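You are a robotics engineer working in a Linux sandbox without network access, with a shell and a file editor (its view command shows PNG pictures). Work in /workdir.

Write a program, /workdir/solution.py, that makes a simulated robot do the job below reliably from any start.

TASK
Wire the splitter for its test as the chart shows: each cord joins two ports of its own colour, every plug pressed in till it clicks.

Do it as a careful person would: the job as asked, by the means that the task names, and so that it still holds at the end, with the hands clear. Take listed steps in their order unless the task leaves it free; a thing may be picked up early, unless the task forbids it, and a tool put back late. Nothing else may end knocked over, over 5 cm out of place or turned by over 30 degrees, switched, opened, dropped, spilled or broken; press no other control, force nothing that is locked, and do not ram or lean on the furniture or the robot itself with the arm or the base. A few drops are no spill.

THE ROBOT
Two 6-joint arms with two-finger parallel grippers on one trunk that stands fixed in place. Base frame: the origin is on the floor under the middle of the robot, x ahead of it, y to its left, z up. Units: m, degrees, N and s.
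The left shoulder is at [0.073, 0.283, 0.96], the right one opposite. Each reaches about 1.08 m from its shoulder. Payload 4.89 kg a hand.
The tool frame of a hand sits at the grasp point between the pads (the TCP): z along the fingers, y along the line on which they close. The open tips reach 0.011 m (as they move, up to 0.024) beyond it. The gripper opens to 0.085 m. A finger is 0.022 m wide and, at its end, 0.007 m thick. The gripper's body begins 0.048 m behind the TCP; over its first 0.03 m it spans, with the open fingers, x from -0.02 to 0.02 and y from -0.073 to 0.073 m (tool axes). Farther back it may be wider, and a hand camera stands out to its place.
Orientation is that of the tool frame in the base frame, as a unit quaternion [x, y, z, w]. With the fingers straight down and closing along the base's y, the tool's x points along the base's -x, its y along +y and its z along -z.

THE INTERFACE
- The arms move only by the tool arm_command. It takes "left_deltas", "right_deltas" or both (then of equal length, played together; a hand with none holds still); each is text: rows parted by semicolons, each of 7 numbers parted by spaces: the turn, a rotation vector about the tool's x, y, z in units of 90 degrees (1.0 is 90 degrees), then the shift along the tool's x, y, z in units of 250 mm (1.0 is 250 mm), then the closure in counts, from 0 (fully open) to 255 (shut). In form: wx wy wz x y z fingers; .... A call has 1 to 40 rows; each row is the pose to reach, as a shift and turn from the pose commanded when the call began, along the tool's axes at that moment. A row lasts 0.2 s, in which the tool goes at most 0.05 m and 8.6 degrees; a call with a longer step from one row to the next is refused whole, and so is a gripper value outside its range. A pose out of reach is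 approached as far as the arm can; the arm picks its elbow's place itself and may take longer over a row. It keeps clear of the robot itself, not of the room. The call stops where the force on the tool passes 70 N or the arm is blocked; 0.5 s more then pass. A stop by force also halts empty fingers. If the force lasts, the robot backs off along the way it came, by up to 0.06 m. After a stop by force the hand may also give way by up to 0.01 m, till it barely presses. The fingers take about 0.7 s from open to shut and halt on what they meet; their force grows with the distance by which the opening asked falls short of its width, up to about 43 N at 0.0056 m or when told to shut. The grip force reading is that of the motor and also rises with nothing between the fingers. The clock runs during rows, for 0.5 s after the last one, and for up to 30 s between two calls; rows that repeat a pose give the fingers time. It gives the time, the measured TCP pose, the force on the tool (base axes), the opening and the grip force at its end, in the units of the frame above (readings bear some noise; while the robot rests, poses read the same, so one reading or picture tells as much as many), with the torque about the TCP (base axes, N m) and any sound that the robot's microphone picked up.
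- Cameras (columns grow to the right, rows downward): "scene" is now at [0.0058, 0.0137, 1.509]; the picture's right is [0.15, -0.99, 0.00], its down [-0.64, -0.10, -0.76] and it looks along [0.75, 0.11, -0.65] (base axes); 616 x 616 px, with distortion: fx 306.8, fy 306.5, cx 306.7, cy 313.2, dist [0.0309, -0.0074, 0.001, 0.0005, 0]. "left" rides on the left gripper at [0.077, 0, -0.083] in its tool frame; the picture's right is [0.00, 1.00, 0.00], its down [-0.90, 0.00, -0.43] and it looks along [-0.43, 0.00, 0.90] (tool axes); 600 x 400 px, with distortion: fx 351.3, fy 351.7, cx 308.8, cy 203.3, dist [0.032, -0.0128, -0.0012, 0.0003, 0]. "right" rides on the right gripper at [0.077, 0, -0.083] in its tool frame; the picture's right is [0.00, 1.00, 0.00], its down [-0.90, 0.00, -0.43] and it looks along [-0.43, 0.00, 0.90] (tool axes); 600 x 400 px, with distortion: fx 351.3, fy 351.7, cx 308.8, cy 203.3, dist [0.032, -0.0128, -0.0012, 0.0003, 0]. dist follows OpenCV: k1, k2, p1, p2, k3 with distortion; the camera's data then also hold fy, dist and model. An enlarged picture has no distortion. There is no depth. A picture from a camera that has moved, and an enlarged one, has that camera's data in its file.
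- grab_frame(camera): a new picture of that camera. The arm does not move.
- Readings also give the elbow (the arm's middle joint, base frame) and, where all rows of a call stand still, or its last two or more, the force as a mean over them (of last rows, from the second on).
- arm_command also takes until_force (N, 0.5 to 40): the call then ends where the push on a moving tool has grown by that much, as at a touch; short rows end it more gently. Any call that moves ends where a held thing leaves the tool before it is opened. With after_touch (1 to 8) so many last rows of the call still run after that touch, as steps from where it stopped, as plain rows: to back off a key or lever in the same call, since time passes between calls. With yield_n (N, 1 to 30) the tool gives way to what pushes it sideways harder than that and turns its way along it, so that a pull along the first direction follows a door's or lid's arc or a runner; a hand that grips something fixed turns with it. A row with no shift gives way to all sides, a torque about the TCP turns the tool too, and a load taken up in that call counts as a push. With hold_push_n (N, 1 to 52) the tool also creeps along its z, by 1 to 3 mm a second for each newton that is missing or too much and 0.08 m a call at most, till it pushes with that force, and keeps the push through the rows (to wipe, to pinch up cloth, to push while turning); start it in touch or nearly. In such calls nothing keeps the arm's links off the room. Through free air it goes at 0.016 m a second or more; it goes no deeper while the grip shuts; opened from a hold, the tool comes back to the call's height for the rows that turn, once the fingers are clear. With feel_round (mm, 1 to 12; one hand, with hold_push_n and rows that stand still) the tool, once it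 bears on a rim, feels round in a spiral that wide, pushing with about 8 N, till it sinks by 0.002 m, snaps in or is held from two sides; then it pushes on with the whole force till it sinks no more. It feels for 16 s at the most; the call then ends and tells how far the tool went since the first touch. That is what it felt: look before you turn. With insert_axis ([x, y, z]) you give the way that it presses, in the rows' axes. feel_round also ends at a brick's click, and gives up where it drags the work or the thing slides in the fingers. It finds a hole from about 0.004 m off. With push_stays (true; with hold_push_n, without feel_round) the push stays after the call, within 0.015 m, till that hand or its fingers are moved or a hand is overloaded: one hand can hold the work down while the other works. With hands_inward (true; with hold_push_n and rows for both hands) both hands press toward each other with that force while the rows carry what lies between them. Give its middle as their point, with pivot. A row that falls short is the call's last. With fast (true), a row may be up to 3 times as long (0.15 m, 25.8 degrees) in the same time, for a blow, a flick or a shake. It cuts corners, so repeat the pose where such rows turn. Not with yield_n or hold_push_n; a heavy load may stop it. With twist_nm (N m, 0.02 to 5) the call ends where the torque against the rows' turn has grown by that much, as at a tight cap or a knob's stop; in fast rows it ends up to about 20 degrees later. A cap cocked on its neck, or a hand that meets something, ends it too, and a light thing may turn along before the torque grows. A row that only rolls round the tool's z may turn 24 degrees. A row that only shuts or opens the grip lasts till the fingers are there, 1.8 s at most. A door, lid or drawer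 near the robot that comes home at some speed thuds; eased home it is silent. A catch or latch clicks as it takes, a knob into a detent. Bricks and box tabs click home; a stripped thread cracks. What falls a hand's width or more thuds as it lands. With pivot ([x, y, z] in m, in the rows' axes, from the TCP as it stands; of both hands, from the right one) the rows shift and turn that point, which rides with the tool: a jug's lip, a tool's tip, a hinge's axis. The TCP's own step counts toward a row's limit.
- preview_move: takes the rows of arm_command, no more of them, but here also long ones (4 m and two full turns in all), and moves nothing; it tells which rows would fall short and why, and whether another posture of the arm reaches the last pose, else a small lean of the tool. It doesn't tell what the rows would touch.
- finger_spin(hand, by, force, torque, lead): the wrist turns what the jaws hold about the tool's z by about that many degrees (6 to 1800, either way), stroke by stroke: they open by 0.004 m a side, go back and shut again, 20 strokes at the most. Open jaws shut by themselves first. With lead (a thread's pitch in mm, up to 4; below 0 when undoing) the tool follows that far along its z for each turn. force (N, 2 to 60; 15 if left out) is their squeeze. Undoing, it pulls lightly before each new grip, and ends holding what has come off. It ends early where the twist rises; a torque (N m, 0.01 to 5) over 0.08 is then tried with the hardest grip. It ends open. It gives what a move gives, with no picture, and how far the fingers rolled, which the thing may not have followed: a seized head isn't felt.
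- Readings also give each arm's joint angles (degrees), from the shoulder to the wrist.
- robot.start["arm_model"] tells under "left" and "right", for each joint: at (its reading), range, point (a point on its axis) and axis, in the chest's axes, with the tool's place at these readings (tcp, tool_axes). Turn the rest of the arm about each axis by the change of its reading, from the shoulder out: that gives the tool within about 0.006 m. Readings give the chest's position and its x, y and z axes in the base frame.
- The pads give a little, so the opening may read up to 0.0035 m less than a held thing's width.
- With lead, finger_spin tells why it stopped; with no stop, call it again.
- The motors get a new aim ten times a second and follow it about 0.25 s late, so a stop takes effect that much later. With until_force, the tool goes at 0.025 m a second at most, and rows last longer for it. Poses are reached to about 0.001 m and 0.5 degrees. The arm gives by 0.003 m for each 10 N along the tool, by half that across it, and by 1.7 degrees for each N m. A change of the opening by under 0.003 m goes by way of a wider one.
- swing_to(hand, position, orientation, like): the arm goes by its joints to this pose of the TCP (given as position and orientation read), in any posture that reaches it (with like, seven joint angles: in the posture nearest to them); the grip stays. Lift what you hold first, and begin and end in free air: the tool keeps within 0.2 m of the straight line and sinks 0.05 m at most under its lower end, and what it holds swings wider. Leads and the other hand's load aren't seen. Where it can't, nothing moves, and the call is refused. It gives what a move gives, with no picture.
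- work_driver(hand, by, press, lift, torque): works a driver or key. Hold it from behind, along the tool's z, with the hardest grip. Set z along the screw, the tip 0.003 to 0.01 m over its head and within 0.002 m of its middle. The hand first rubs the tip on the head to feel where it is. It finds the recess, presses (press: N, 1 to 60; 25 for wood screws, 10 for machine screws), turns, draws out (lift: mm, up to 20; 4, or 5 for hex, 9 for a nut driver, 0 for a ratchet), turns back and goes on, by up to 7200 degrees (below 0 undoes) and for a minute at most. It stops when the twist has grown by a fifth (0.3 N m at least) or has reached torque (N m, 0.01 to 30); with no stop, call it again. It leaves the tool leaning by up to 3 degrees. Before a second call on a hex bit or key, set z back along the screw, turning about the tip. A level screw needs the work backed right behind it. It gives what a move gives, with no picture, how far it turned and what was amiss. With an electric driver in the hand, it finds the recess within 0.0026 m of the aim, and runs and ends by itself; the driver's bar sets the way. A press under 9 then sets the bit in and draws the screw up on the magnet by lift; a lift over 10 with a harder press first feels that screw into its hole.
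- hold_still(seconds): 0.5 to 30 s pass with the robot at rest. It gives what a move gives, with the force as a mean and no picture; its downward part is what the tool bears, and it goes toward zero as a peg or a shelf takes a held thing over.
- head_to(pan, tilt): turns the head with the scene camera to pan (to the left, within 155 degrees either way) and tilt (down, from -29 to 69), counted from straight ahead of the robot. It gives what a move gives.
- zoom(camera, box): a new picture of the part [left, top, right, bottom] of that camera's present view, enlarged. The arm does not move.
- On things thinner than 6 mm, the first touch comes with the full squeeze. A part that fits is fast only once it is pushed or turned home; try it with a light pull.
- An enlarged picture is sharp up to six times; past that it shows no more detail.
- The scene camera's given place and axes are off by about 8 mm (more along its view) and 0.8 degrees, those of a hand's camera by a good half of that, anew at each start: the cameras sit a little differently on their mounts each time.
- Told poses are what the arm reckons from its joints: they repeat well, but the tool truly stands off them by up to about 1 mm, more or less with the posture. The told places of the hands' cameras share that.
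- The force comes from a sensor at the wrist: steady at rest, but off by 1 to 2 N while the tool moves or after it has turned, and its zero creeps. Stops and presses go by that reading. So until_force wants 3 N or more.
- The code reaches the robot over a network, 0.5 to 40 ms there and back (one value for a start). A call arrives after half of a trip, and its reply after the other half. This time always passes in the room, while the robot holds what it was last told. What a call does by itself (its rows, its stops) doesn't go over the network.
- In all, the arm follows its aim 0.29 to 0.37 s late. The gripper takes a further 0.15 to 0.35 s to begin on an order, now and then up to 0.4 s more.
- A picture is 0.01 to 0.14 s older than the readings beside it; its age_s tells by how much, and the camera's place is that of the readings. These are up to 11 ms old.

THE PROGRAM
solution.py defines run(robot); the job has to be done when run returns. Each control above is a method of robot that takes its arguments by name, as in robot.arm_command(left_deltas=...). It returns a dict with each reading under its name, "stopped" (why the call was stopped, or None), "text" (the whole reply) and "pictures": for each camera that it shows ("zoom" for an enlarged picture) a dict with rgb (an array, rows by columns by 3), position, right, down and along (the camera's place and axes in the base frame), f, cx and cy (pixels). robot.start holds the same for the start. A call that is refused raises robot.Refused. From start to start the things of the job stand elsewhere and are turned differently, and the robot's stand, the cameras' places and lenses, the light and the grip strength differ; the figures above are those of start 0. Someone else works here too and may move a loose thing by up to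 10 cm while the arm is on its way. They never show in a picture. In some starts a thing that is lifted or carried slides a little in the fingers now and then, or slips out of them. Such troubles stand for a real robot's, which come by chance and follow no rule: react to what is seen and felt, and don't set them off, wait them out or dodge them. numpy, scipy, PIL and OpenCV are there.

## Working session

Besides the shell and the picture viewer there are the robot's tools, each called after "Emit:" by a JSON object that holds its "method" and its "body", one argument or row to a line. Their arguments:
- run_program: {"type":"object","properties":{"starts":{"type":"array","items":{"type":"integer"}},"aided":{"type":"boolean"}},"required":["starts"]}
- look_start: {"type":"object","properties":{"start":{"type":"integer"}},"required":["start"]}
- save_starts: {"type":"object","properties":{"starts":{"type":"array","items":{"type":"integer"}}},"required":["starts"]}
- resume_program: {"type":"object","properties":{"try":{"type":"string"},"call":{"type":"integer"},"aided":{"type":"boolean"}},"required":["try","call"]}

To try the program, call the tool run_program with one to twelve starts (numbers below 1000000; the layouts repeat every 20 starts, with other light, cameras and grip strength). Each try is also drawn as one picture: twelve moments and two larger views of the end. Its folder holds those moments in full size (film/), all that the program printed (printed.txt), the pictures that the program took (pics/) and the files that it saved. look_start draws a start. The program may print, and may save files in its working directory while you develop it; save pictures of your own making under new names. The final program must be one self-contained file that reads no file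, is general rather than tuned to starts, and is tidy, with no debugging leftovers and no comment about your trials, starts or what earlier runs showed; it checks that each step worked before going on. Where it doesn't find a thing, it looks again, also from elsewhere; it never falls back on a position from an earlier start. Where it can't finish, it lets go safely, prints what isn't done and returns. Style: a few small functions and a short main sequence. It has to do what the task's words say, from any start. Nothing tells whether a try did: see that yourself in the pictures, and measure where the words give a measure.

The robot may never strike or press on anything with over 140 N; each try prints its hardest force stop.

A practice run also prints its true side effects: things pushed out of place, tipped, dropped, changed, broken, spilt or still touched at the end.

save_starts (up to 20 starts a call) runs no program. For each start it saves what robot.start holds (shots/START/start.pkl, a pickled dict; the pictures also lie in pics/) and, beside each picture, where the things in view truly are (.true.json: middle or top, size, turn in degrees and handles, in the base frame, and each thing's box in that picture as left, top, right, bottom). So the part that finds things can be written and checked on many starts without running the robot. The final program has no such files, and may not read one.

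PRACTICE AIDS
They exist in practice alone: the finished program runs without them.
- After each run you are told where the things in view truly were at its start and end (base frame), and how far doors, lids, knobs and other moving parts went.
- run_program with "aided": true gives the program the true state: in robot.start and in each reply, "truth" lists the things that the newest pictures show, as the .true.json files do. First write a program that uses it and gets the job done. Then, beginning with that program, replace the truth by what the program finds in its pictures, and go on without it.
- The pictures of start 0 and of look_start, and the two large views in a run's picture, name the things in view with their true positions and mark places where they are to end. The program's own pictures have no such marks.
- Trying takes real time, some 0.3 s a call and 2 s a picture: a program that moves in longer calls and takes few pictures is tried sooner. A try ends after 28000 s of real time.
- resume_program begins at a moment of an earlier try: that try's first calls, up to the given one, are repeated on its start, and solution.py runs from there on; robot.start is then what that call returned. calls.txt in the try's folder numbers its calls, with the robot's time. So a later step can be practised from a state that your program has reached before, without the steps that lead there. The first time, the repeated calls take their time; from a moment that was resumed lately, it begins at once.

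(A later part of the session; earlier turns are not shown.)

```bash
cd /workdir && sed -n 1,420p dev/job.py
```

```text
CHART = [("1310", "IN A"), ("CH 1", "OUT 1"), ("CH 2", "OUT 2"), ("CH 4", "OUT 4"), ("CH 3", "OUT 3"), ("1550", "IN B")]
OTHER_END = {a: b for ends in CHART for a, b in (ends, ends[::-1])}
AJAR, OPEN, SHUT = 200, 170, 255
SEAT_DEPTH = 0.0087
NOSE, REAR = 0.0, 0.028  # how far behind a plug's tip the fingers take it from the table
FLIP = np.diag([-1.0, -1.0, 1.0, 1.0])
Grasp = namedtuple("Grasp", "cost hand pose lean end")


class Trouble(Exception):
    """A step didn't work."""


class BoxLost(Trouble):
    """A box may not be where it was."""


def pointing_down(x, y, z, yaw=180):
    return frame([x, y, z], -UP, heading(yaw))


def looking(target, distance, yaw, pitch):
    """Tool pose whose camera looks at the target, leaning by pitch from the vertical."""
    along = np.sin(np.radians(pitch)) * heading(yaw) - np.cos(np.radians(pitch)) * UP
    pose = frame([0, 0, 0], turn(heading(yaw + 90), CAMERA_TILT - pitch) @ -UP, -heading(yaw))
    return shifted(pose, target - distance * along - pose[:3, :3] @ CAMERA_AT)


def parked(hand):
    return pointing_down(0.55, 0.40 * SIDE[hand], 1.0)


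def lookouts(side):
    return [pointing_down(0.67, 0.19 * side, 1.0),
            looking(np.array([0.76, 0.08 * side, TABLE_Z]), 0.33, -30 * side, 35),
            looking(np.array([0.84, 0.2 * side, TABLE_Z]), 0.33, 0, 25),
            looking(np.array([0.72, 0.36 * side, TABLE_Z]), 0.33, 20 * side, 20)]


class Cell:
    """The robot, with what has been learnt about its cameras and the work."""

    def __init__(self, robot):
        self.robot, self.state = robot, robot.start
        self.closure = dict.fromkeys(SIDE, AJAR)
        self.mounts = dict.fromkeys(SIDE, np.eye(4))
        self.lenses = {hand: (View(robot.start["pictures"][hand]), self.pose(hand)) for hand in SIDE}
        self.grey, self.boxes, self.chart, self.overview = {}, {}, None, []
        self.held = {}  # hand: pose of the plug in its tool frame
        self.places = {}  # port: where its plug was last known to be
        self.awkward = []  # places where taking a plug has been tried
        self.seated, self.heard = set(), set()

    def pose(self, hand):
        pose = np.eye(4)
        pose[:3, :3] = Rotation.from_quat(self.state[hand + "_orientation"]).as_matrix()
        pose[:3, 3] = self.state[hand + "_position"]
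        return pose

    def plug(self, hand):
        return self.pose(hand) @ self.held[hand]

    def rows(self, hand, poses):
        steps = inv(self.pose(hand)) @ np.array(poses)
        rows = np.c_[Rotation.from_matrix(steps[:, :3, :3]).as_rotvec(degrees=True) / 90, steps[:, :3, 3] / 0.25]
        return "; ".join(" ".join(f"{v:.5f}" for v in row) + f" {self.closure[hand]}" for row in rows)

    def play(self, routes, **options):
        """Plays each hand's poses; tells why it stopped early, if it did."""
        count = max(map(len, routes.values()))
        for first in range(0, count, 40):
            deltas = {hand + "_deltas": self.rows(hand, [route[min(k, len(route) - 1)] for k in range(count)[first:first + 40]])
                      for hand, route in routes.items()}
            try:
                self.state = self.robot.arm_command(**deltas, **options)
            except self.robot.Refused as refusal:
                raise Trouble(f"a move was refused: {refusal}")
            self.heard |= {sound for sound in ("snap", "pop") if sound in str(self.state.get("heard"))}
            if self.state["stopped"]:
                return self.state["stopped"]
        return None

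    def route(self, hand, goals, step):
        poses = [self.pose(hand)]
        for goal in goals:
            leg = path(hand, poses[-1], goal, step)
            if leg is None:
                raise Trouble(f"the {hand} hand has no way to its goal")
            poses += leg
        return poses[1:]

    def kept_apart(self, routes):
        """The routes, played together or else one after the other, so that the arms don't meet."""
        for waiting in (None, *routes):
            timed = {hand: [self.pose(hand)] * len(routes.get(OTHER[hand], ())) * (hand == waiting) + route
                     for hand, route in routes.items()}
            left, right = ([arm_balls(hand, pose) for pose in [self.pose(hand)] + timed.get(hand, [])] for hand in SIDE)
            gaps = [gap(left[min(k, len(left) - 1)], right[min(k, len(right) - 1)]) for k in range(max(len(left), len(right)))]
            if min(gaps) > min(gaps[0] - 0.003, 0.003 if len(routes) == 1 else 0.03):
                return timed
        raise Trouble("the arms are in each other's way")

    def move(self, hand, *goals, other=None, step=0.04):
        """Moves a hand through the goals, and the other hand to its goal."""
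        targets = {hand: goals} if other is None else {hand: goals, OTHER[hand]: [other]}
        stop = self.play(self.kept_apart({name: self.route(name, goals, step) for name, goals in targets.items()}))
        if stop or norm(self.pose(hand)[:3, 3] - goals[-1][:3, 3]) > 0.012:
            raise Trouble(stop or f"the {hand} hand fell short of its goal")

    def feel(self, hand, *goals, force=6, slack=0.003):
        """Moves slowly and stops at a touch, which may only come within slack of the last goal."""
        self.play({hand: self.route(hand, goals, 0.005)}, until_force=force)
        if norm(self.pose(hand)[:3, 3] - goals[-1][:3, 3]) > slack:
            raise Trouble(f"something is in the way of the {hand} hand")

    def fingers(self, hand, closure):
        self.closure[hand] = closure
        if closure != SHUT:
            self.held.pop(hand, None)
        self.play({hand: [self.pose(hand)]})
        return self.state[hand + "_opening"]

    def picture(self, hand):
        picture = self.robot.grab_frame(camera=hand)["pictures"][hand]
        if hand not in self.grey:
            self.grey[hand] = table_grey(picture)
        return picture

    def view(self, hand, picture=None):
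        picture = picture or self.picture(hand)
        return View(picture, self.mounts[hand], self.grey[hand])

    def close_up(self, hand, point, radius):
        """An enlarged view of the space within this radius of a point."""
        lens, tool = self.lenses[hand]
        point = apply(tool @ inv(self.pose(hand)), point)
        size = np.array(lens.rgb.shape[1::-1])
        half = np.clip(radius * lens.focal[0] / norm(point - lens.eye) / size[1], 1 / 12, 1 / 2) * size
        middle = np.clip(lens.pixels(point), half, size - half)
        box = [int(v) for v in np.r_[middle - half, middle + half]]
        return self.view(hand, self.robot.zoom(camera=hand, box=box)["pictures"]["zoom"])


def clearance(cell, hand, pose):
    """Least distance of an arm from the boxes, their ports and plugs, the chart and (the fingers aside) the table."""
    arm = arm_balls(hand, pose)
    balls = np.vstack([arm, placed_balls(pose, FINGER_BALLS)])
    above = np.maximum(balls[:, 2] - BOX_TOP, 0)
    boxes = min((np.hypot(np.maximum(beside_box(box, place, balls[:, :3]), 0), above) - balls[:, 3]).min()
                for box, place in cell.boxes.items())
    posts = [[*(port_pose(cell.boxes, name)[:3, 3] + height * UP), 0.008] for name in PORTS
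             for height in ((-0.006, 0.006, 0.018, 0.03, 0.042) if name in cell.seated else (-0.006,))]
    chart = cell.chart + 0.15 * (balls[:, 2] - TABLE_Z) - balls[:, 0] - balls[:, 3]
    return min(boxes, gap(balls, np.array(posts)), chart.min(), (arm[:, 2] - arm[:, 3]).min() - TABLE_Z)


def passable(cell, hand, stops, other=None, room=0.015):
    """Whether a hand can go through these poses, clear of its joints' stops, the work and the other arm."""
    other = arm_balls(OTHER[hand], parked(OTHER[hand]) if other is None else other)
    if any(joint_margin(hand, pose) < 2 for pose in stops[1:]):
        return False
    legs = [path(hand, start, goal, 0.05, 15) for start, goal in zip(stops, stops[1:])]
    return all(legs) and all(joint_margin(hand, pose) > 0 and gap(arm_balls(hand, pose), other) > 0.01
                             and clearance(cell, hand, pose) > room for pose in itertools.chain(*legs))


def go_to_one(cell, hand, poses):
    """Moves a hand to the first of these poses that it can get to; tells whether there was one."""
    pose = next((p for p in poses if passable(cell, hand, [cell.pose(hand), p], cell.pose(OTHER[hand]))), None)
    if pose is not None:
        cell.move(hand, pose)
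    return pose is not None


def find_boxes(cell):
    """Finds the three boxes from one viewpoint after another; gives the pictures."""
    pictures, found = [], dict.fromkeys(PANELS, (0, None))
    for y, distance, pitch in ((0.18, 0.33, 35), (0.24, 0.30, 45), (0.2, 0.38, 25)):
        poses = [looking(np.array([0.9, y * side, MOUTH_Z]), distance, 0, pitch) for side in SIDE.values()]
        cell.move("left", poses[0], other=poses[1])
        for hand in SIDE:
            pictures.append((hand, cell.picture(hand)))
            for box in PANELS:
                found[box] = max(found[box], spot_box(cell.view(*pictures[-1]), box), key=lambda f: f[0])
        if min(match for match, _ in found.values()) > 0.75:
            break
    if min(match for match, _ in found.values()) < 0.6:
        raise Trouble("the three boxes weren't found")
    cell.boxes = {box: pose for box, (_, pose) in found.items()}
    return pictures


def tour(cell, hand, outer, distance):
    """Pictures of the ports on this hand's side, taken from all round."""
    cell.move(OTHER[hand], parked(OTHER[hand]))
    target, pictures = (cell.boxes["splitter"] + port_pose(cell.boxes, outer))[:3, 3] / 2, []
    target[1] = max(target[1] * SIDE[hand], 0.05) * SIDE[hand]
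    for yaw, pitch in ((45, 30), (25, 50), (0, 25), (-20, 52), (-45, 30), (-75, 35)):
        pose = looking(target, distance, yaw * SIDE[hand], pitch)
        if joint_margin(hand, pose) > 3:
            cell.move(hand, pose)
            pictures.append((hand, cell.picture(hand)))
    return pictures


def calibrate(cell):
    """Measures the boxes and the cameras' mounts from the ports, seen from several sides."""
    cell.move("left", lookouts(1)[0], other=lookouts(-1)[0])
    for hand in SIDE:
        cell.picture(hand)
    for distance in (0.23, 0.21, 0.25):
        pictures = find_boxes(cell) + tour(cell, "left", "1310", distance) + tour(cell, "right", "CH 2", distance)
        for reach in (0.012, 0.004, 0.002):
            cell.mounts, cell.boxes, seen = adjust([(shot[0], cell.view(*shot)) for shot in pictures], cell.boxes, reach)
        cell.chart = np.median([pose[0, 3] for pose in cell.boxes.values()]) + 0.073
        if min(map(seen.count, SIDE)) >= 15:
            return
        cell.move("right", parked("right"))
    raise Trouble("the ports couldn't be measured")


def track_box(cell, view, box):
    """Follows a box that has been moved; tells whether the view shows it."""
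    match, pose = spot_box(view, box, cell.boxes[box][:2, 3], (0.11, 0.11))
    moved = norm(pose[:2, 3] - cell.boxes[box][:2, 3]) > 0.004 or angle_between(pose, cell.boxes[box]) > 2.5
    if moved and match > 0.65:
        cell.boxes[box] = pose
    return match > (0.65 if moved else 0.4)


def resting_places(cell):
    """Points all over the table and the boxes, at the height of the middle of a plug that lies there."""
    points = grid(level(0, 0, WIDE / 2), (0.56, 1.0), (-0.6, 0.6), 0.0015)
    outside = np.min([beside_box(box, pose, points) for box, pose in cell.boxes.items()], 0)
    return (points + np.where(outside < 0, BOX_TOP, TABLE_Z)[..., None] * UP)[np.abs(outside) > 0.003]


def sight_plugs(cell, view, colour, points):
    """(likeness, pose) of the plugs that a view shows, leaving out ports, seated plugs and places behind boxes."""
    posts = np.array([port_pose(cell.boxes, name)[:3, 3] + height * UP for name, port in PORTS.items()
                      if abs(HUES[port.colour][0] - HUES[colour][0]) < 5
                      for height in ((-0.008, 0.005, 0.018) if name in cell.seated else (-0.008,))])
    for score, plug in spot_plugs(view, colour, points):
        ray = unit(view.eye - middle_of(plug))
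        sight = middle_of(plug) + np.outer(np.arange(0.005, BOX_TOP - plug[2, 3], 0.005) / ray[2], ray)
        hidden = any((beside_box(box, pose, sight) < -0.002).any() for box, pose in cell.boxes.items())
        if not hidden and norm(np.cross(posts - view.eye, ray), axis=1).min() > 0.013:
            yield score, plug


def find_plugs(cell, colour, count):
    """The loose plugs of a colour, best match first; looks from elsewhere till there are enough."""
    points, sightings, cell.overview = resting_places(cell), [], []
    front = min(pose[0, 3] for pose in cell.boxes.values()) - 0.06
    for left, right, bar in zip(lookouts(1), lookouts(-1), (0.85, 0.8, 0.72, 0.55)):
        cell.move("left", left, other=right)
        for hand in SIDE:
            cell.overview.append(cell.view(hand))
            sightings += [(*s, len(cell.overview)) for s in sight_plugs(cell, cell.overview[-1], colour, points)]
        ranked, plugs = [], []
        for score, plug, shot in sightings:
            confirmed = any(other != shot and norm(middle_of(p) - middle_of(plug)) < 0.006 for _, p, other in sightings)
            ranked.append((score - (0 if confirmed else 0.35 if middle_of(plug)[0] > front else 0.03), plug))
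        for score, plug in sorted(ranked, key=lambda s: -s[0]):
            if score > bar and all(norm(middle_of(plug) - middle_of(p)) > 0.014 for p in plugs):
                plugs.append(plug)
        if len(plugs) >= count:
            break
    return plugs[:count]


def kinship(cell, colour, a, b):
    """How much two lying plugs look like the two ends of one cord."""
    traced = any(norm(point - apply(far, 0.05 * UP)) < 0.007 and direction @ far[:3, 2] < -0.5
                 for view in cell.overview[:4] for near, far in ((a, b), (b, a))
                 for point, direction in trace_cord([view], colour, near, 0.45)[40:])
    return 4 * traced + a[:3, 2] @ b[:3, 2] - np.log(0.01 + abs(norm(middle_of(a) - middle_of(b)) - 0.037)) - 3


def plugs_for(cell, name):
    """The loose plugs of this port's cord. Cords of one colour are told apart by where their plugs were."""
    colour = PORTS[name].colour
    ports = [other for other, port in PORTS.items() if port.colour == colour and other not in cell.seated]
    plugs = find_plugs(cell, colour, len(ports))
    ours = [port for port in ports if port in (name, OTHER_END[name])]
    if len(plugs) < len(ports) > len(ours) and name not in cell.places:
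        raise Trouble(f"not all {colour} plugs were found")
    kin = {(i, j): kinship(cell, colour, plugs[i], plugs[j]) if ports != ours else 0
           for i, j in itertools.combinations(range(len(plugs)), 2)}

    def mismatch(order):
        moved = sum(np.log(0.005 + norm(middle_of(plug) - cell.places[port])) if port in cell.places
                    else -0.1 * plug[0, 3] * (port in ours) for port, plug in zip(order, plugs))
        return moved - sum(value for (i, j), value in kin.items() if OTHER_END[order[i]] == order[j])

    found = dict(zip(min(itertools.permutations(ports, len(plugs)), key=mismatch), plugs))
    cell.places.update({port: middle_of(plug) for port, plug in found.items()})
    if not any(port in found for port in ours):
        raise Trouble(f"no loose {colour} plug was found")
    return {port: plug for port, plug in found.items() if port in ours}


def top_grasps(cell, hand, point, along, leans, pitches=(0,), lift=0.0025):
    """The grasps from above on a thing that lies at this point, closing across this direction."""
    tip, along = np.r_[point[:2], floor_of(point)], unit(along * [1, 1, 0])
    across, grasps = np.cross(UP, along), []
    for way, lean, pitch in itertools.product((-1, 1), leans, pitches):
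        pose = swung(swung(frame(tip + TIP * UP, -UP, way * along), tip, along, lean), tip, across, pitch)
        pose = shifted(pose, max(lift, 0.0005 + np.abs(pose[2, :2]) @ [0.011, 0.015]) * UP)
        margin = min(joint_margin(hand, pose), joint_margin(hand, shifted(pose, 0.12 * UP)))
        for aside in (0, 0.0025, -0.0025) if margin > 2 else ():
            moved = shifted(pose, aside * across)
            room = min(clearance(cell, hand, shifted(moved, rise * UP)) for rise in (0, 0.02))
            if room > 0.0003:
                cost = (abs(lean) + abs(pitch)) / 15 + abs(aside) * 200 - min(margin, 15) / 30 - min(room, 0.004) * 200
                grasps.append(Grasp(cost + 0.1 * way, hand, moved, lean, None))
                break
    return grasps


def rear_hold(lean, s=0.017):
    """The tool's pose in a plug's frame when it holds the body across its wide side, leaning off the cord."""
    pose = frame([0, 0, 0], turn([0, 1, 0], -lean) @ -UP, heading(180))
    return shifted(pose, s * UP - pose[:3, :3] @ [0.005, 0, TIP])


def nose_hold(edge):
    """The tool's pose in a plug's frame when it holds the nose across its narrow side, up to this edge."""
    return frame([0, 0.005 - TIP, edge - 0.011], heading(90), -UP)


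def squarely(width, end):
    """Whether the fingers' opening shows a grip across the nose's narrow side or the rear's wide side."""
    return 0.0068 < width < NARROW + 0.00055 if end == NOSE else abs(width - WIDE) < 0.0008


def lean_for(cell, hand, name):
    """The least lean with which this hand reaches a port, or None."""
    for lean in (30, 36, 42):
        pose = port_pose(cell.boxes, name) @ rear_hold(lean)
        if min(joint_margin(hand, shifted(pose, rise * UP)) for rise in (-0.015, 0.1)) > 2:
            return lean
    return None


def plug_grasps(cell, name, plug, ends=(NOSE, REAR)):
    """Grasps on a lying plug that lead to this port. They keep off the corners, where the fingers would jam.

    A plug taken by its nose is pressed in by the other hand, one taken by its rear by the same hand.
    """
    grasps = []
    for hand, end in itertools.product(SIDE, ends):
        lean = lean_for(cell, OTHER[hand] if end == NOSE else hand, name)
        for grasp in top_grasps(cell, hand, apply(plug, end * UP), plug[:3, 2], (0, 8, -8, 15, -15)) if lean else ():
            roll = np.degrees(np.arccos(min(abs(grasp.pose[:3, 1] @ plug[:3, 0]), 1)))
            margin = 50 - roll if end == NOSE else roll - 50
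            if margin > -10:
                grasps.append(grasp._replace(cost=grasp.cost + max(28 - margin, 0) / 8 + lean / 6, end=end))
    return grasps


def choose_grasp(cell, plugs, name):
    """(port, grasp) for the plug that can best be taken, however it is rolled, or None."""
    options = [(grasp.cost / 2 + 30 * grasp.end + 0.4 * SIDE[grasp.hand] * plug[1, 2] - 25 * max(plug[0, 3], 0.74), port, grasp)
               for port, plug in plugs.items() if all(norm(middle_of(plug) - place) > 0.01 for place in cell.awkward)
               for roll in (0, 90) for grasp in plug_grasps(cell, name, swung(plug, plug[:3, 3], plug[:3, 2], roll))]
    return min(options, key=lambda option: option[0])[1:] if options else None


def study_plug(cell, hand, colour, plug, views):
    """Adds a close view of a lying plug and measures the plug anew, with its roll."""
    views.append(cell.close_up(hand, middle_of(plug), 0.04))
    around = grid(level(*middle_of(plug)), (-0.012, 0.012), (-0.012, 0.012), 0.001).reshape(-1, 3)
    rear = unit(plug[:3, 2] * [1, 1, 0])
    spotted = [p for _, p in spot_plugs(views[-1], colour, around) if p[:3, 2] @ rear > 0.7]
    plug, _ = best_fit(views, colour, [plug] + spotted[:1], [0.002, 0.002, 0.002, 4, 4, 3])
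    rolled = [swung(plug, plug[:3, 3], plug[:3, 2], roll) for roll in range(0, 180, 30)]
    plug, share = best_fit(views, colour, rolled, [0.001, 0.001, 0.001, 3, 3, 12])
    if share < 0.4:
        raise Trouble(f"the {colour} plug isn't where it was seen")
    return plug


def approach(cell, grasp, colour, plug):
    """Brings a hand over a lying plug, measuring it from two sides; gives its pose and its ends that lie clear."""
    hand, views, across = grasp.hand, [], unit(grasp.pose[:3, 0] * [1, 1, 0])
    cell.closure[hand] = AJAR
    cell.move(hand, shifted(grasp.pose, 0.15 * UP), other=parked(OTHER[hand]))
    for heights, leans in (((0.11,), (35, -35, 20, -20, 0)), ((0.085, 0.11, 0.14), (0,))):
        go_to_one(cell, hand, [swung(frame(middle_of(plug) + height * UP - 0.02 * across, -UP, across), plug[:3, 3], across, lean)
                               for height in heights for lean in leans])
        plug = study_plug(cell, hand, colour, plug, views)
    return plug, [end for end in (NOSE, REAR) if clutter(views, apply(plug, end * UP), plug[:3, 2], 0.013) < 0.025]


def grip(cell, grasp, plug):
    """Lowers a hand and shuts it on a plug; if the grip isn't square, opens it again. Gives the width felt."""
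    hand = grasp.hand
    cell.move(hand, shifted(backed(grasp.pose, 0.017), 0.035 * UP))
    cell.feel(hand, backed(grasp.pose, 0.017), grasp.pose, force=4)
    width = cell.fingers(hand, SHUT)
    if squarely(width, grasp.end):
        seen = inv(cell.pose(hand)) @ plug
        held = frame(seen[:3, 3] * [1, 0, 1], seen[:3, 2] * [1, 0, 1], heading(90))
        cell.held[hand] = swung(held, held[:3, 3], held[:3, 2], 0 if grasp.end == NOSE else 90)
    else:
        cell.fingers(hand, AJAR)
        cell.move(hand, backed(grasp.pose, 0.017), shifted(backed(grasp.pose, 0.017), 0.035 * UP), step=0.02)
    return width


def pick_up(cell, name, plug, grasp):
    """Takes a lying plug by the end that suits its roll and lifts it; gives the grasp."""
    colour, failed = PORTS[name].colour, []
    cell.awkward.append(middle_of(plug))
    plug, ends = approach(cell, grasp, colour, plug)

    def at_hand(g):
        return g.hand == grasp.hand and g.pose[:3, 0] @ grasp.pose[:3, 0] > 0
```

```bash
cd /workdir && sed -n 420,810p dev/job.py
```

```text
    def cost(g):
        return g.cost + 4 * (not at_hand(g)) + sum(3 - abs(g.lean - f.lean) / 8 for f in failed if f.end == g.end)

    for _ in range(4):
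        best = min(plug_grasps(cell, name, plug, ends), key=cost, default=None)
        if best is None:
            raise Trouble(f"the {colour} plug can't be grasped where it lies")
        if not at_hand(best):
            cell.move(grasp.hand, shifted(grasp.pose, 0.15 * UP))
            grasp = best
            plug, ends = approach(cell, grasp, colour, plug)
            continue
        width = grip(cell, best, plug)
        if best.hand in cell.held:
            cell.awkward.clear()
            cell.move(best.hand, shifted(best.pose, 0.03 * UP), shifted(best.pose, 0.12 * UP), step=0.025)
            return best
        if width < 0.0068:
            break
        failed.append(best)
        if width < WIDE + 0.0006:
            plug = frame(plug[:3, 3], plug[:3, 2], best.pose[:3, 2 if best.end == NOSE else 1])
    raise Trouble(f"the fingers didn't shut squarely on the {colour} plug")


def tail_of(cell, name):
    """Where the other end of this port's cord is."""
    return cell.places.get(OTHER_END[name], cell.places[name])


def free_spot(cell, name):
    """A place on the table, clear of cords and within the cord's length, where both hands reach a plug."""
    points = grid(level(0, 0, TABLE_Z + 0.003), (0.6, 0.85), (-0.3, 0.3), 0.002)
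    tint = np.max([view.sample(view.tint(), points) for view in cell.overview[:2]], 0)
    crowd = box_mean(tint, (0.05, 0.05), 0.002) + box_mean(tint, (0.09, 0.09), 0.002)
    tether, way = (norm((points - place)[..., :2], axis=-1) for place in (tail_of(cell, name), cell.places[name]))
    boxes = np.min([beside_box(box, pose, points) for box, pose in cell.boxes.items()], 0)
    unfit = (np.maximum(np.abs(points[..., 1]) + 1.15 * points[..., 0] - 0.97, 0) + np.maximum(0.65 - points[..., 0], 0)
             + np.maximum(0.07 - boxes, 0) + np.maximum(tether - 0.27, 0) + np.maximum(0.04 - way, 0))
    return points.reshape(-1, 3)[(3 * crowd + way + 20 * unfit).argmin()]


def lay_down(cell, hand, name):
    """Lays the held plug on a clear part of the table, its cord toward the other end, and lets go."""
    held, spot, start = cell.held[hand], free_spot(cell, name), cell.pose(hand)
    toward = unit((tail_of(cell, name) - spot + 1e-6) * [1, 1, 0])
    options = []
    for yaw in range(0, 360, 15):
        pose = pointing_down(0, 0, TABLE_Z + 0.002 + max(TIP, held[2, 3] + 0.003), yaw)
        pose = shifted(pose, (spot - (pose @ held)[:3, 3]) * [1, 1, 0])
        if joint_margin(hand, pose) > 3:
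            twist = abs(solve_arm(hand, pose)[0][5] - solve_arm(hand, start)[0][5])
            options.append((twist / 120 - unit((pose @ held)[:3, 2] * [1, 1, 0]) @ toward, pose))
    for _, pose in sorted(options, key=lambda option: option[0]):
        over = shifted(pose, max(start[2, 3] - pose[2, 3], 0.06) * UP)
        if passable(cell, hand, [start, over, pose], cell.pose(OTHER[hand]), room=0.002):
            cell.move(hand, over, shifted(pose, 0.04 * UP), step=0.03)
            cell.feel(hand, pose, force=4, slack=0.02)
            cell.fingers(hand, AJAR)
            cell.places[name] = spot
            cell.move(hand, shifted(cell.pose(hand), 0.03 * UP), shifted(cell.pose(hand), 0.18 * UP), step=0.03)
            return
    raise Trouble("no way to lay the plug down")


def relocate(cell, name, plug):
    """Takes a plug that lies badly wherever it or its cord can be gripped, and lays it down in the clear."""
    colour, views = PORTS[name].colour, []
    hand = "left" if plug[1, 3] > 0 else "right"
    cell.awkward.clear()
    cell.move(OTHER[hand], parked(OTHER[hand]))
    for side in (1, -1):
        if go_to_one(cell, hand, [looking(apply(plug, 0.06 * UP), 0.27, side * yaw, 25) for yaw in (60, 40, 20, 0)]):
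            views.append(cell.view(hand))
    views = views or cell.overview
    stations = [(apply(plug, s * UP), plug[:3, 2], width, cost) for s, width, cost in
                ((0.003, 0.013, 0.5), (0.018, 0.013, 0), (0.036, 0.008, 0.3))]
    stations += [(*station, 0.005, 0.6 + k / 5) for k, station in enumerate(trace_cord(views, colour, plug, 0.13)[2::2])]
    options = []
    for point, along, width, cost in stations:
        cost += 25 * clutter(views, point, along, width)
        options += [(cost + grasp.cost + np.random.rand() / 2, grasp, point, along) for taker in SIDE for grasp in
                    top_grasps(cell, taker, point, along, (0, 12, -12) if width > 0.006 else (0, 5, -5), (0, 20, -20), 0.0005)]
    if not options:
        raise Trouble(f"neither hand can get at the {colour} plug or its cord")
    _, grasp, point, along = min(options, key=lambda option: option[0])
    hand = grasp.hand
    cell.closure[hand] = AJAR
    cell.move(OTHER[hand], parked(OTHER[hand]))
    cell.move(hand, shifted(grasp.pose, 0.15 * UP), shifted(grasp.pose, 0.07 * UP))
    cell.feel(hand, grasp.pose, force=4, slack=0.005)
    if cell.fingers(hand, SHUT) < 0.0004:
        raise Trouble(f"the fingers missed the {colour} plug and its cord")
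    nose = point - min(norm(point - plug[:3, 3]), 0.06) * along
    cell.held[hand] = inv(cell.pose(hand)) @ frame(nose, along, UP)
    cell.move(hand, shifted(cell.pose(hand), 0.09 * UP), step=0.02)
    lay_down(cell, hand, name)


def showing(cell, name):
    """The pose of a plug held upright in front of this port's box."""
    pose = cell.boxes[PORTS[name].box].copy()
    pose[:3, 3] = pose[0, 3] - 0.11, np.clip(port_pose(cell.boxes, name)[1, 3], -0.22, 0.22), 0.90
    return pose


def meetings(cell, giver, hold, end, name, spot):
    """(cost, giver's pose, plug's pose) of the ways in which both hands can hold the plug at this spot.

    The cord has to hang away from the taker's fingers, or they would crush it.
    """
    taker = OTHER[giver]
    now = solve_arm(giver, cell.pose(giver))[0]
    goal = solve_arm(taker, parked(taker) if end == NOSE else port_pose(cell.boxes, name) @ hold)[0]
    hang = unit(3 * (tail_of(cell, name) - spot) * (OTHER_END[name] in cell.seated) - UP)
    for rise, azimuth, roll in itertools.product((-45, -30, -15, 0, 15, 30), range(0, 360, 15), range(0, 360, 15)):
        rear = np.cos(np.radians(rise)) * heading(azimuth) + np.sin(np.radians(rise)) * UP
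        plug = frame(spot, rear, turn(rear, roll) @ UP)
        taking, away = plug @ hold, rear @ hang + 0.5 if end == NOSE else min(plug[:3, 0] @ hang, -plug[2, 0] + 0.1)
        if away < 0.42 or taking[2, 2] > 0.1 or taking[1, 2] * SIDE[taker] > 0.3 or joint_margin(taker, taking) < 6:
            continue
        for giving in (plug @ flip @ inv(cell.held[giver]) for flip in (np.eye(4), FLIP)):
            margin = min(joint_margin(giver, giving), joint_margin(taker, taking)) if giving[2, 2] < -0.1 else 0
            if margin > 6:
                apart = gap(arm_balls(giver, giving), arm_balls(taker, taking))
                travel = np.abs(solve_arm(giver, giving)[0] - now).sum() + np.abs(solve_arm(taker, taking)[0] - goal).sum()
                cord = max(-rear @ hang, 0) - 2 * min(away, 0.75)
                if apart > 0.012:
                    yield travel / 300 + cord - min(margin, 20) / 20 - min(apart, 0.04) * 30, giving, plug


def standoff(taking):
    return shifted(backed(taking, 0.1), 0.03 * UP)


def plan_handover(cell, giver, hold, end, name):
    """The giver's and the plug's pose at which the other hand can best take the plug for this port."""
    taker = OTHER[giver]
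    y = np.clip((tail_of(cell, name)[1] + port_pose(cell.boxes, name)[1, 3]) / 2, -0.14, 0.14)
    for spot in ([0.71, y, 0.90], [0.67, y / 2, 0.94], [0.65, 0, 0.98]):
        for _, giving, plug in sorted(meetings(cell, giver, hold, end, name, np.array(spot)), key=lambda plan: plan[0])[:40]:
            taking = plug @ hold
            if (passable(cell, giver, [cell.pose(giver), giving], room=0.03)
                    and passable(cell, taker, [parked(taker), standoff(taking), taking], giving, 0.03)
                    and passable(cell, giver, [giving, backed(giving, 0.09), parked(giver)], taking, 0.03)
                    and (end == NOSE or passable(cell, taker, [taking, showing(cell, name) @ hold], room=0.03))):
                return giving, plug
    raise Trouble("no way to pass the plug from hand to hand")


def measure_hold(cell, hand, colour):
    """Measures with both cameras how the plug sits in this hand; gives its pose."""
    views = [cell.close_up(name, middle_of(cell.plug(hand)), 0.032) for name in SIDE]
    plug, share = fit_held(views, colour, cell.plug(hand), cell.pose(hand)[:3, 1])
    if share < 0.3:
        raise Trouble(f"the {colour} plug isn't seen in the {hand} hand")
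    cell.held[hand] = inv(cell.pose(hand)) @ plug
    return plug


def finger_ends(held):
    """How far behind the held plug's nose the two corners of a fingertip are."""
    return apply(inv(held), [[0.011, 0, TIP], [-0.011, 0, TIP]])[:, 2]


def free_hold(cell, giver, end, name):
    """The taker's pose in the plug's frame, at this end and clear of the giver's fingers."""
    near, far = sorted(finger_ends(cell.held[giver]))
    if near < 0.011 if end == NOSE else far > 0.0175:
        raise Trouble(f"the {PORTS[name].colour} plug sits too deep in the {giver} hand")
    if end == NOSE:
        return nose_hold(min(near - 0.004, 0.011))
    return rear_hold(lean_for(cell, OTHER[giver], name) or 42, max(far + 0.0055, 0.017))


def hand_over(cell, giver, end, name):
    """Passes the plug to the other hand, which takes it by this end; gives that hand."""
    taker, colour, hold = OTHER[giver], PORTS[name].colour, free_hold(cell, giver, end, name)
    giving, plug = plan_handover(cell, giver, hold, end, name)
    cell.move(giver, giving)
    cell.held[giver] = inv(giving) @ plug
    cell.closure[taker] = OPEN
    cell.move(taker, standoff(plug @ hold), backed(plug @ hold, 0.045))
    plug = measure_hold(cell, giver, colour)
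    taking = plug @ free_hold(cell, giver, end, name)
    cell.move(taker, backed(taking, 0.03), step=0.015)
    cell.feel(taker, taking)
    width = cell.fingers(taker, SHUT)
    if not squarely(width, end):
        raise Trouble(f"the {taker} hand shut to {width * 1000:.1f} mm on the {colour} plug")
    cell.held[taker] = inv(cell.pose(taker)) @ plug
    cell.fingers(giver, OPEN)
    cell.move(giver, backed(cell.pose(giver), 0.03), backed(cell.pose(giver), 0.09), parked(giver))
    return taker


def inspect(cell, hand, name):
    """Shows the held plug to the other hand's camera, in front of its box; tells whether the box was seen."""
    free, plug = OTHER[hand], showing(cell, name)
    cell.move(hand, plug @ inv(cell.held[hand]))
    go_to_one(cell, free, [looking(apply(plug, 0.01 * UP), distance, yaw * SIDE[hand], pitch) for distance in (0.22, 0.28)
                           for pitch in (78, 68) for yaw in (75, 60, 45)])
    measure_hold(cell, hand, PORTS[name].colour)
    if finger_ends(cell.held[hand]).min() < SEAT_DEPTH + 0.002 or not -0.97 < cell.held[hand][2, 2] < -0.6:
        raise Trouble(f"the {PORTS[name].colour} plug has slipped in the {hand} hand")
    cell.move(free, parked(free))
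    return track_box(cell, cell.view(hand), PORTS[name].box)


def over_port(cell, hand, name, height, aside=0.0):
    return port_pose(cell.boxes, name) @ level(0, aside, height) @ inv(cell.held[hand])


def aim(cell, hand, name):
    """Measures the mouth under the held plug; tells whether it was seen clear."""
    port = port_pose(cell.boxes, name)
    mouth = find_mouth(cell.close_up(hand, apply(port, 0.015 * UP), 0.035), port)
    if mouth is not None:
        cell.boxes[PORTS[name].box] = shifted(cell.boxes[PORTS[name].box], mouth - port[:3, 3])
    return mouth is not None


def push_home(cell, hand):
    """Presses the held plug down into the mouth under it; tells whether it clicked."""
    cell.heard.discard("snap")
    cell.play({hand: [cell.pose(hand)] * 3}, hold_push_n=20, feel_round=4, insert_axis=list(-cell.pose(hand)[2, :3]))
    return "snap" in cell.heard


def leave_plug(cell, hand):
    cell.fingers(hand, AJAR)
    cell.move(hand, backed(cell.pose(hand), 0.03), backed(cell.pose(hand), 0.11), step=0.02)


def press_in(cell, hand, name):
    """Brings the held plug over its port and presses it in till it clicks.

    Where a cord may lie over the mouth, the plug comes in low from the side and brushes it away.
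    """
    for trial in range(3):
        box_seen = inspect(cell, hand, name)
        cell.move(hand, over_port(cell, hand, name, 0.09), over_port(cell, hand, name, 0.06), step=0.03)
        cell.feel(hand, over_port(cell, hand, name, 0.022))
        clear = aim(cell, hand, name)
        if not clear and not box_seen:
            break
        aside = 0 if clear and trial == 0 else 0.014 * (-1) ** trial * SIDE[hand]
        cell.feel(hand, *(over_port(cell, hand, name, *place) for place in ((0.018, aside), (0.003, aside), (0.003, 0))), force=4)
        if push_home(cell, hand):
            cell.seated.add(name)
            cell.places[name] = port_pose(cell.boxes, name)[:3, 3]
            leave_plug(cell, hand)
            return
        cell.move(hand, shifted(cell.pose(hand), 0.03 * UP), shifted(cell.pose(hand), 0.09 * UP), step=0.02)
    raise BoxLost(f"the {PORTS[name].colour} plug didn't get into {name}")


def height_in_port(cell, hand, name):
    """How far a plug is seen to stand above its seat in this port, or None if the port shows no plug."""
    colour, fits, tints = PORTS[name].colour, [(0.4, 0.0)], []
    for side in (-SIDE[hand], SIDE[hand]):
        port = port_pose(cell.boxes, name)
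        if not go_to_one(cell, hand, [looking(apply(port, 0.015 * UP), 0.25, yaw_of(port[:, 0]) + side * yaw, 55) for yaw in (25, 18)]):
            continue
        if tints:
            track_box(cell, cell.view(hand), PORTS[name].box)
        seat = shifted(port_pose(cell.boxes, name), -SEAT_DEPTH * UP)
        view = cell.close_up(hand, apply(seat, 0.024 * UP), 0.03)
        tints.append(view.sample(view.tint(colour), apply(seat, np.outer(np.linspace(0.015, 0.04, 12), UP))).mean())
        for rise in (0, 0.004, 0.008):
            plug, share = best_fit([view], colour, [shifted(seat, rise * UP)], [0.0007, 0.0007, 0.0015, 1, 1, 1])
            height = plug[2, 3] - seat[2, 3]
            fits.append((share + 0.08 * (height < 0.002), height))
        if max(fits)[0] > 0.5 and max(fits)[1] < 0.002:
            break
    return max(fits)[1] if max(tints, default=1) > 0.5 else None


def check_seat(cell, name, hand=None):
    """Looks at a plug in its port: presses it home if it stands high, and notes it if it has come out."""
    if hand is None:
        hand = min(SIDE, key=lambda h: (lean_for(cell, h, name) or 99, -SIDE[h] * port_pose(cell.boxes, name)[1, 3]))
        cell.move(OTHER[hand], parked(OTHER[hand]))
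    height = height_in_port(cell, hand, name)
    if height is None:
        cell.seated.discard(name)
    elif height > 0.002:
        plug = shifted(port_pose(cell.boxes, name), (height - SEAT_DEPTH) * UP)
        taking = plug @ rear_hold(lean_for(cell, hand, name) or 42, 0.019)
        cell.closure[hand] = AJAR
        cell.move(hand, backed(taking, 0.11), backed(taking, 0.06))
        cell.feel(hand, taking)
        if squarely(cell.fingers(hand, SHUT), REAR):
            push_home(cell, hand)
        leave_plug(cell, hand)


def connect(cell, name):
    """Seats a plug in this port, or else makes one easier to take."""
    plugs = plugs_for(cell, name)
    choice = choose_grasp(cell, plugs, name)
    port, grasp = choice or (min(plugs, key=lambda p: abs(plugs[p][1, 3])), None)
    cell.places[name], cell.places[port] = cell.places[port], cell.places.get(name, cell.places[port])
    if grasp is None:
        relocate(cell, name, plugs[port])
        return
    grasp = pick_up(cell, name, plugs[port], grasp)
    hand = grasp.hand if grasp.end == NOSE else hand_over(cell, grasp.hand, NOSE, name)
    hand = hand_over(cell, hand, REAR, name)
    press_in(cell, hand, name)
    check_seat(cell, name, hand)


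def withdraw(cell, hand):
    """Opens a hand and takes it back and up, out of the work."""
    if cell.closure[hand] == SHUT:
        cell.fingers(hand, AJAR)
    if norm(cell.pose(hand) - parked(hand)) < 0.03:
        return
    back = backed(cell.pose(hand), 0.06 if cell.pose(hand)[2, 3] < 1.02 else 0.001)
    stops = [back, shifted(back, max(0.96 - back[2, 3], 0) * UP)]
    cell.move(hand, *(pose for pose in stops if joint_margin(hand, pose) > 0), parked(hand), step=0.03)


def put_back(cell, hand, name):
    """Lays down the plug that a hand may still hold."""
    if hand in cell.held:
        cell.places[name] = cell.plug(hand)[:3, 3]
        if cell.fingers(hand, SHUT) > 0.0004:
            cell.move(hand, shifted(cell.pose(hand), max(0.93 - cell.pose(hand)[2, 3], 0.001) * UP), step=0.02)
            lay_down(cell, hand, name)


def let_go(cell, name):
    """Lays down whatever is held and parks both hands."""
    first, second = sorted(SIDE, key=lambda h: (h in cell.held, -cell.pose(h)[0, 3]))
    for hand in (first, second, first):
        for step in (lambda: put_back(cell, hand, name), lambda: put_back(cell, hand, name), lambda: withdraw(cell, hand)):
            try:
                step()
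            except Trouble as trouble:
                print(f"{name}: {trouble}")


def attempt(cell, step, name):
    """Runs a step for a port; after a trouble, puts things down and finds the boxes anew."""
    try:
        step(cell, name)
    except Trouble as trouble:
        print(f"{name}: {trouble}")
        let_go(cell, name)
        if isinstance(trouble, BoxLost):
            find_boxes(cell)


def check_seats(cell):
    cell.heard.discard("pop")
    for name in sorted(cell.seated, key=lambda n: port_pose(cell.boxes, n)[1, 3]):
        attempt(cell, check_seat, name)


def wire(cell):
    """Goes through the chart once and seats what is missing."""
    for name in itertools.chain(*CHART):
        for _ in range(7):
            if name not in cell.seated:
                attempt(cell, connect, name)
            if "pop" in cell.heard:
                check_seats(cell)
    check_seats(cell)


def run(robot):
    cell = Cell(robot)
    try:
        calibrate(cell)
        for _ in range(3):
            if len(cell.seated) < len(PORTS):
                wire(cell)
    except Trouble as trouble:
        print(trouble)
    let_go(cell, "end")
    missing = [name for name in PORTS if name not in cell.seated]
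    print(f"Not done: no plug is seated in {', '.join(missing)}." if missing else "Done: all twelve plugs are seated.")
```

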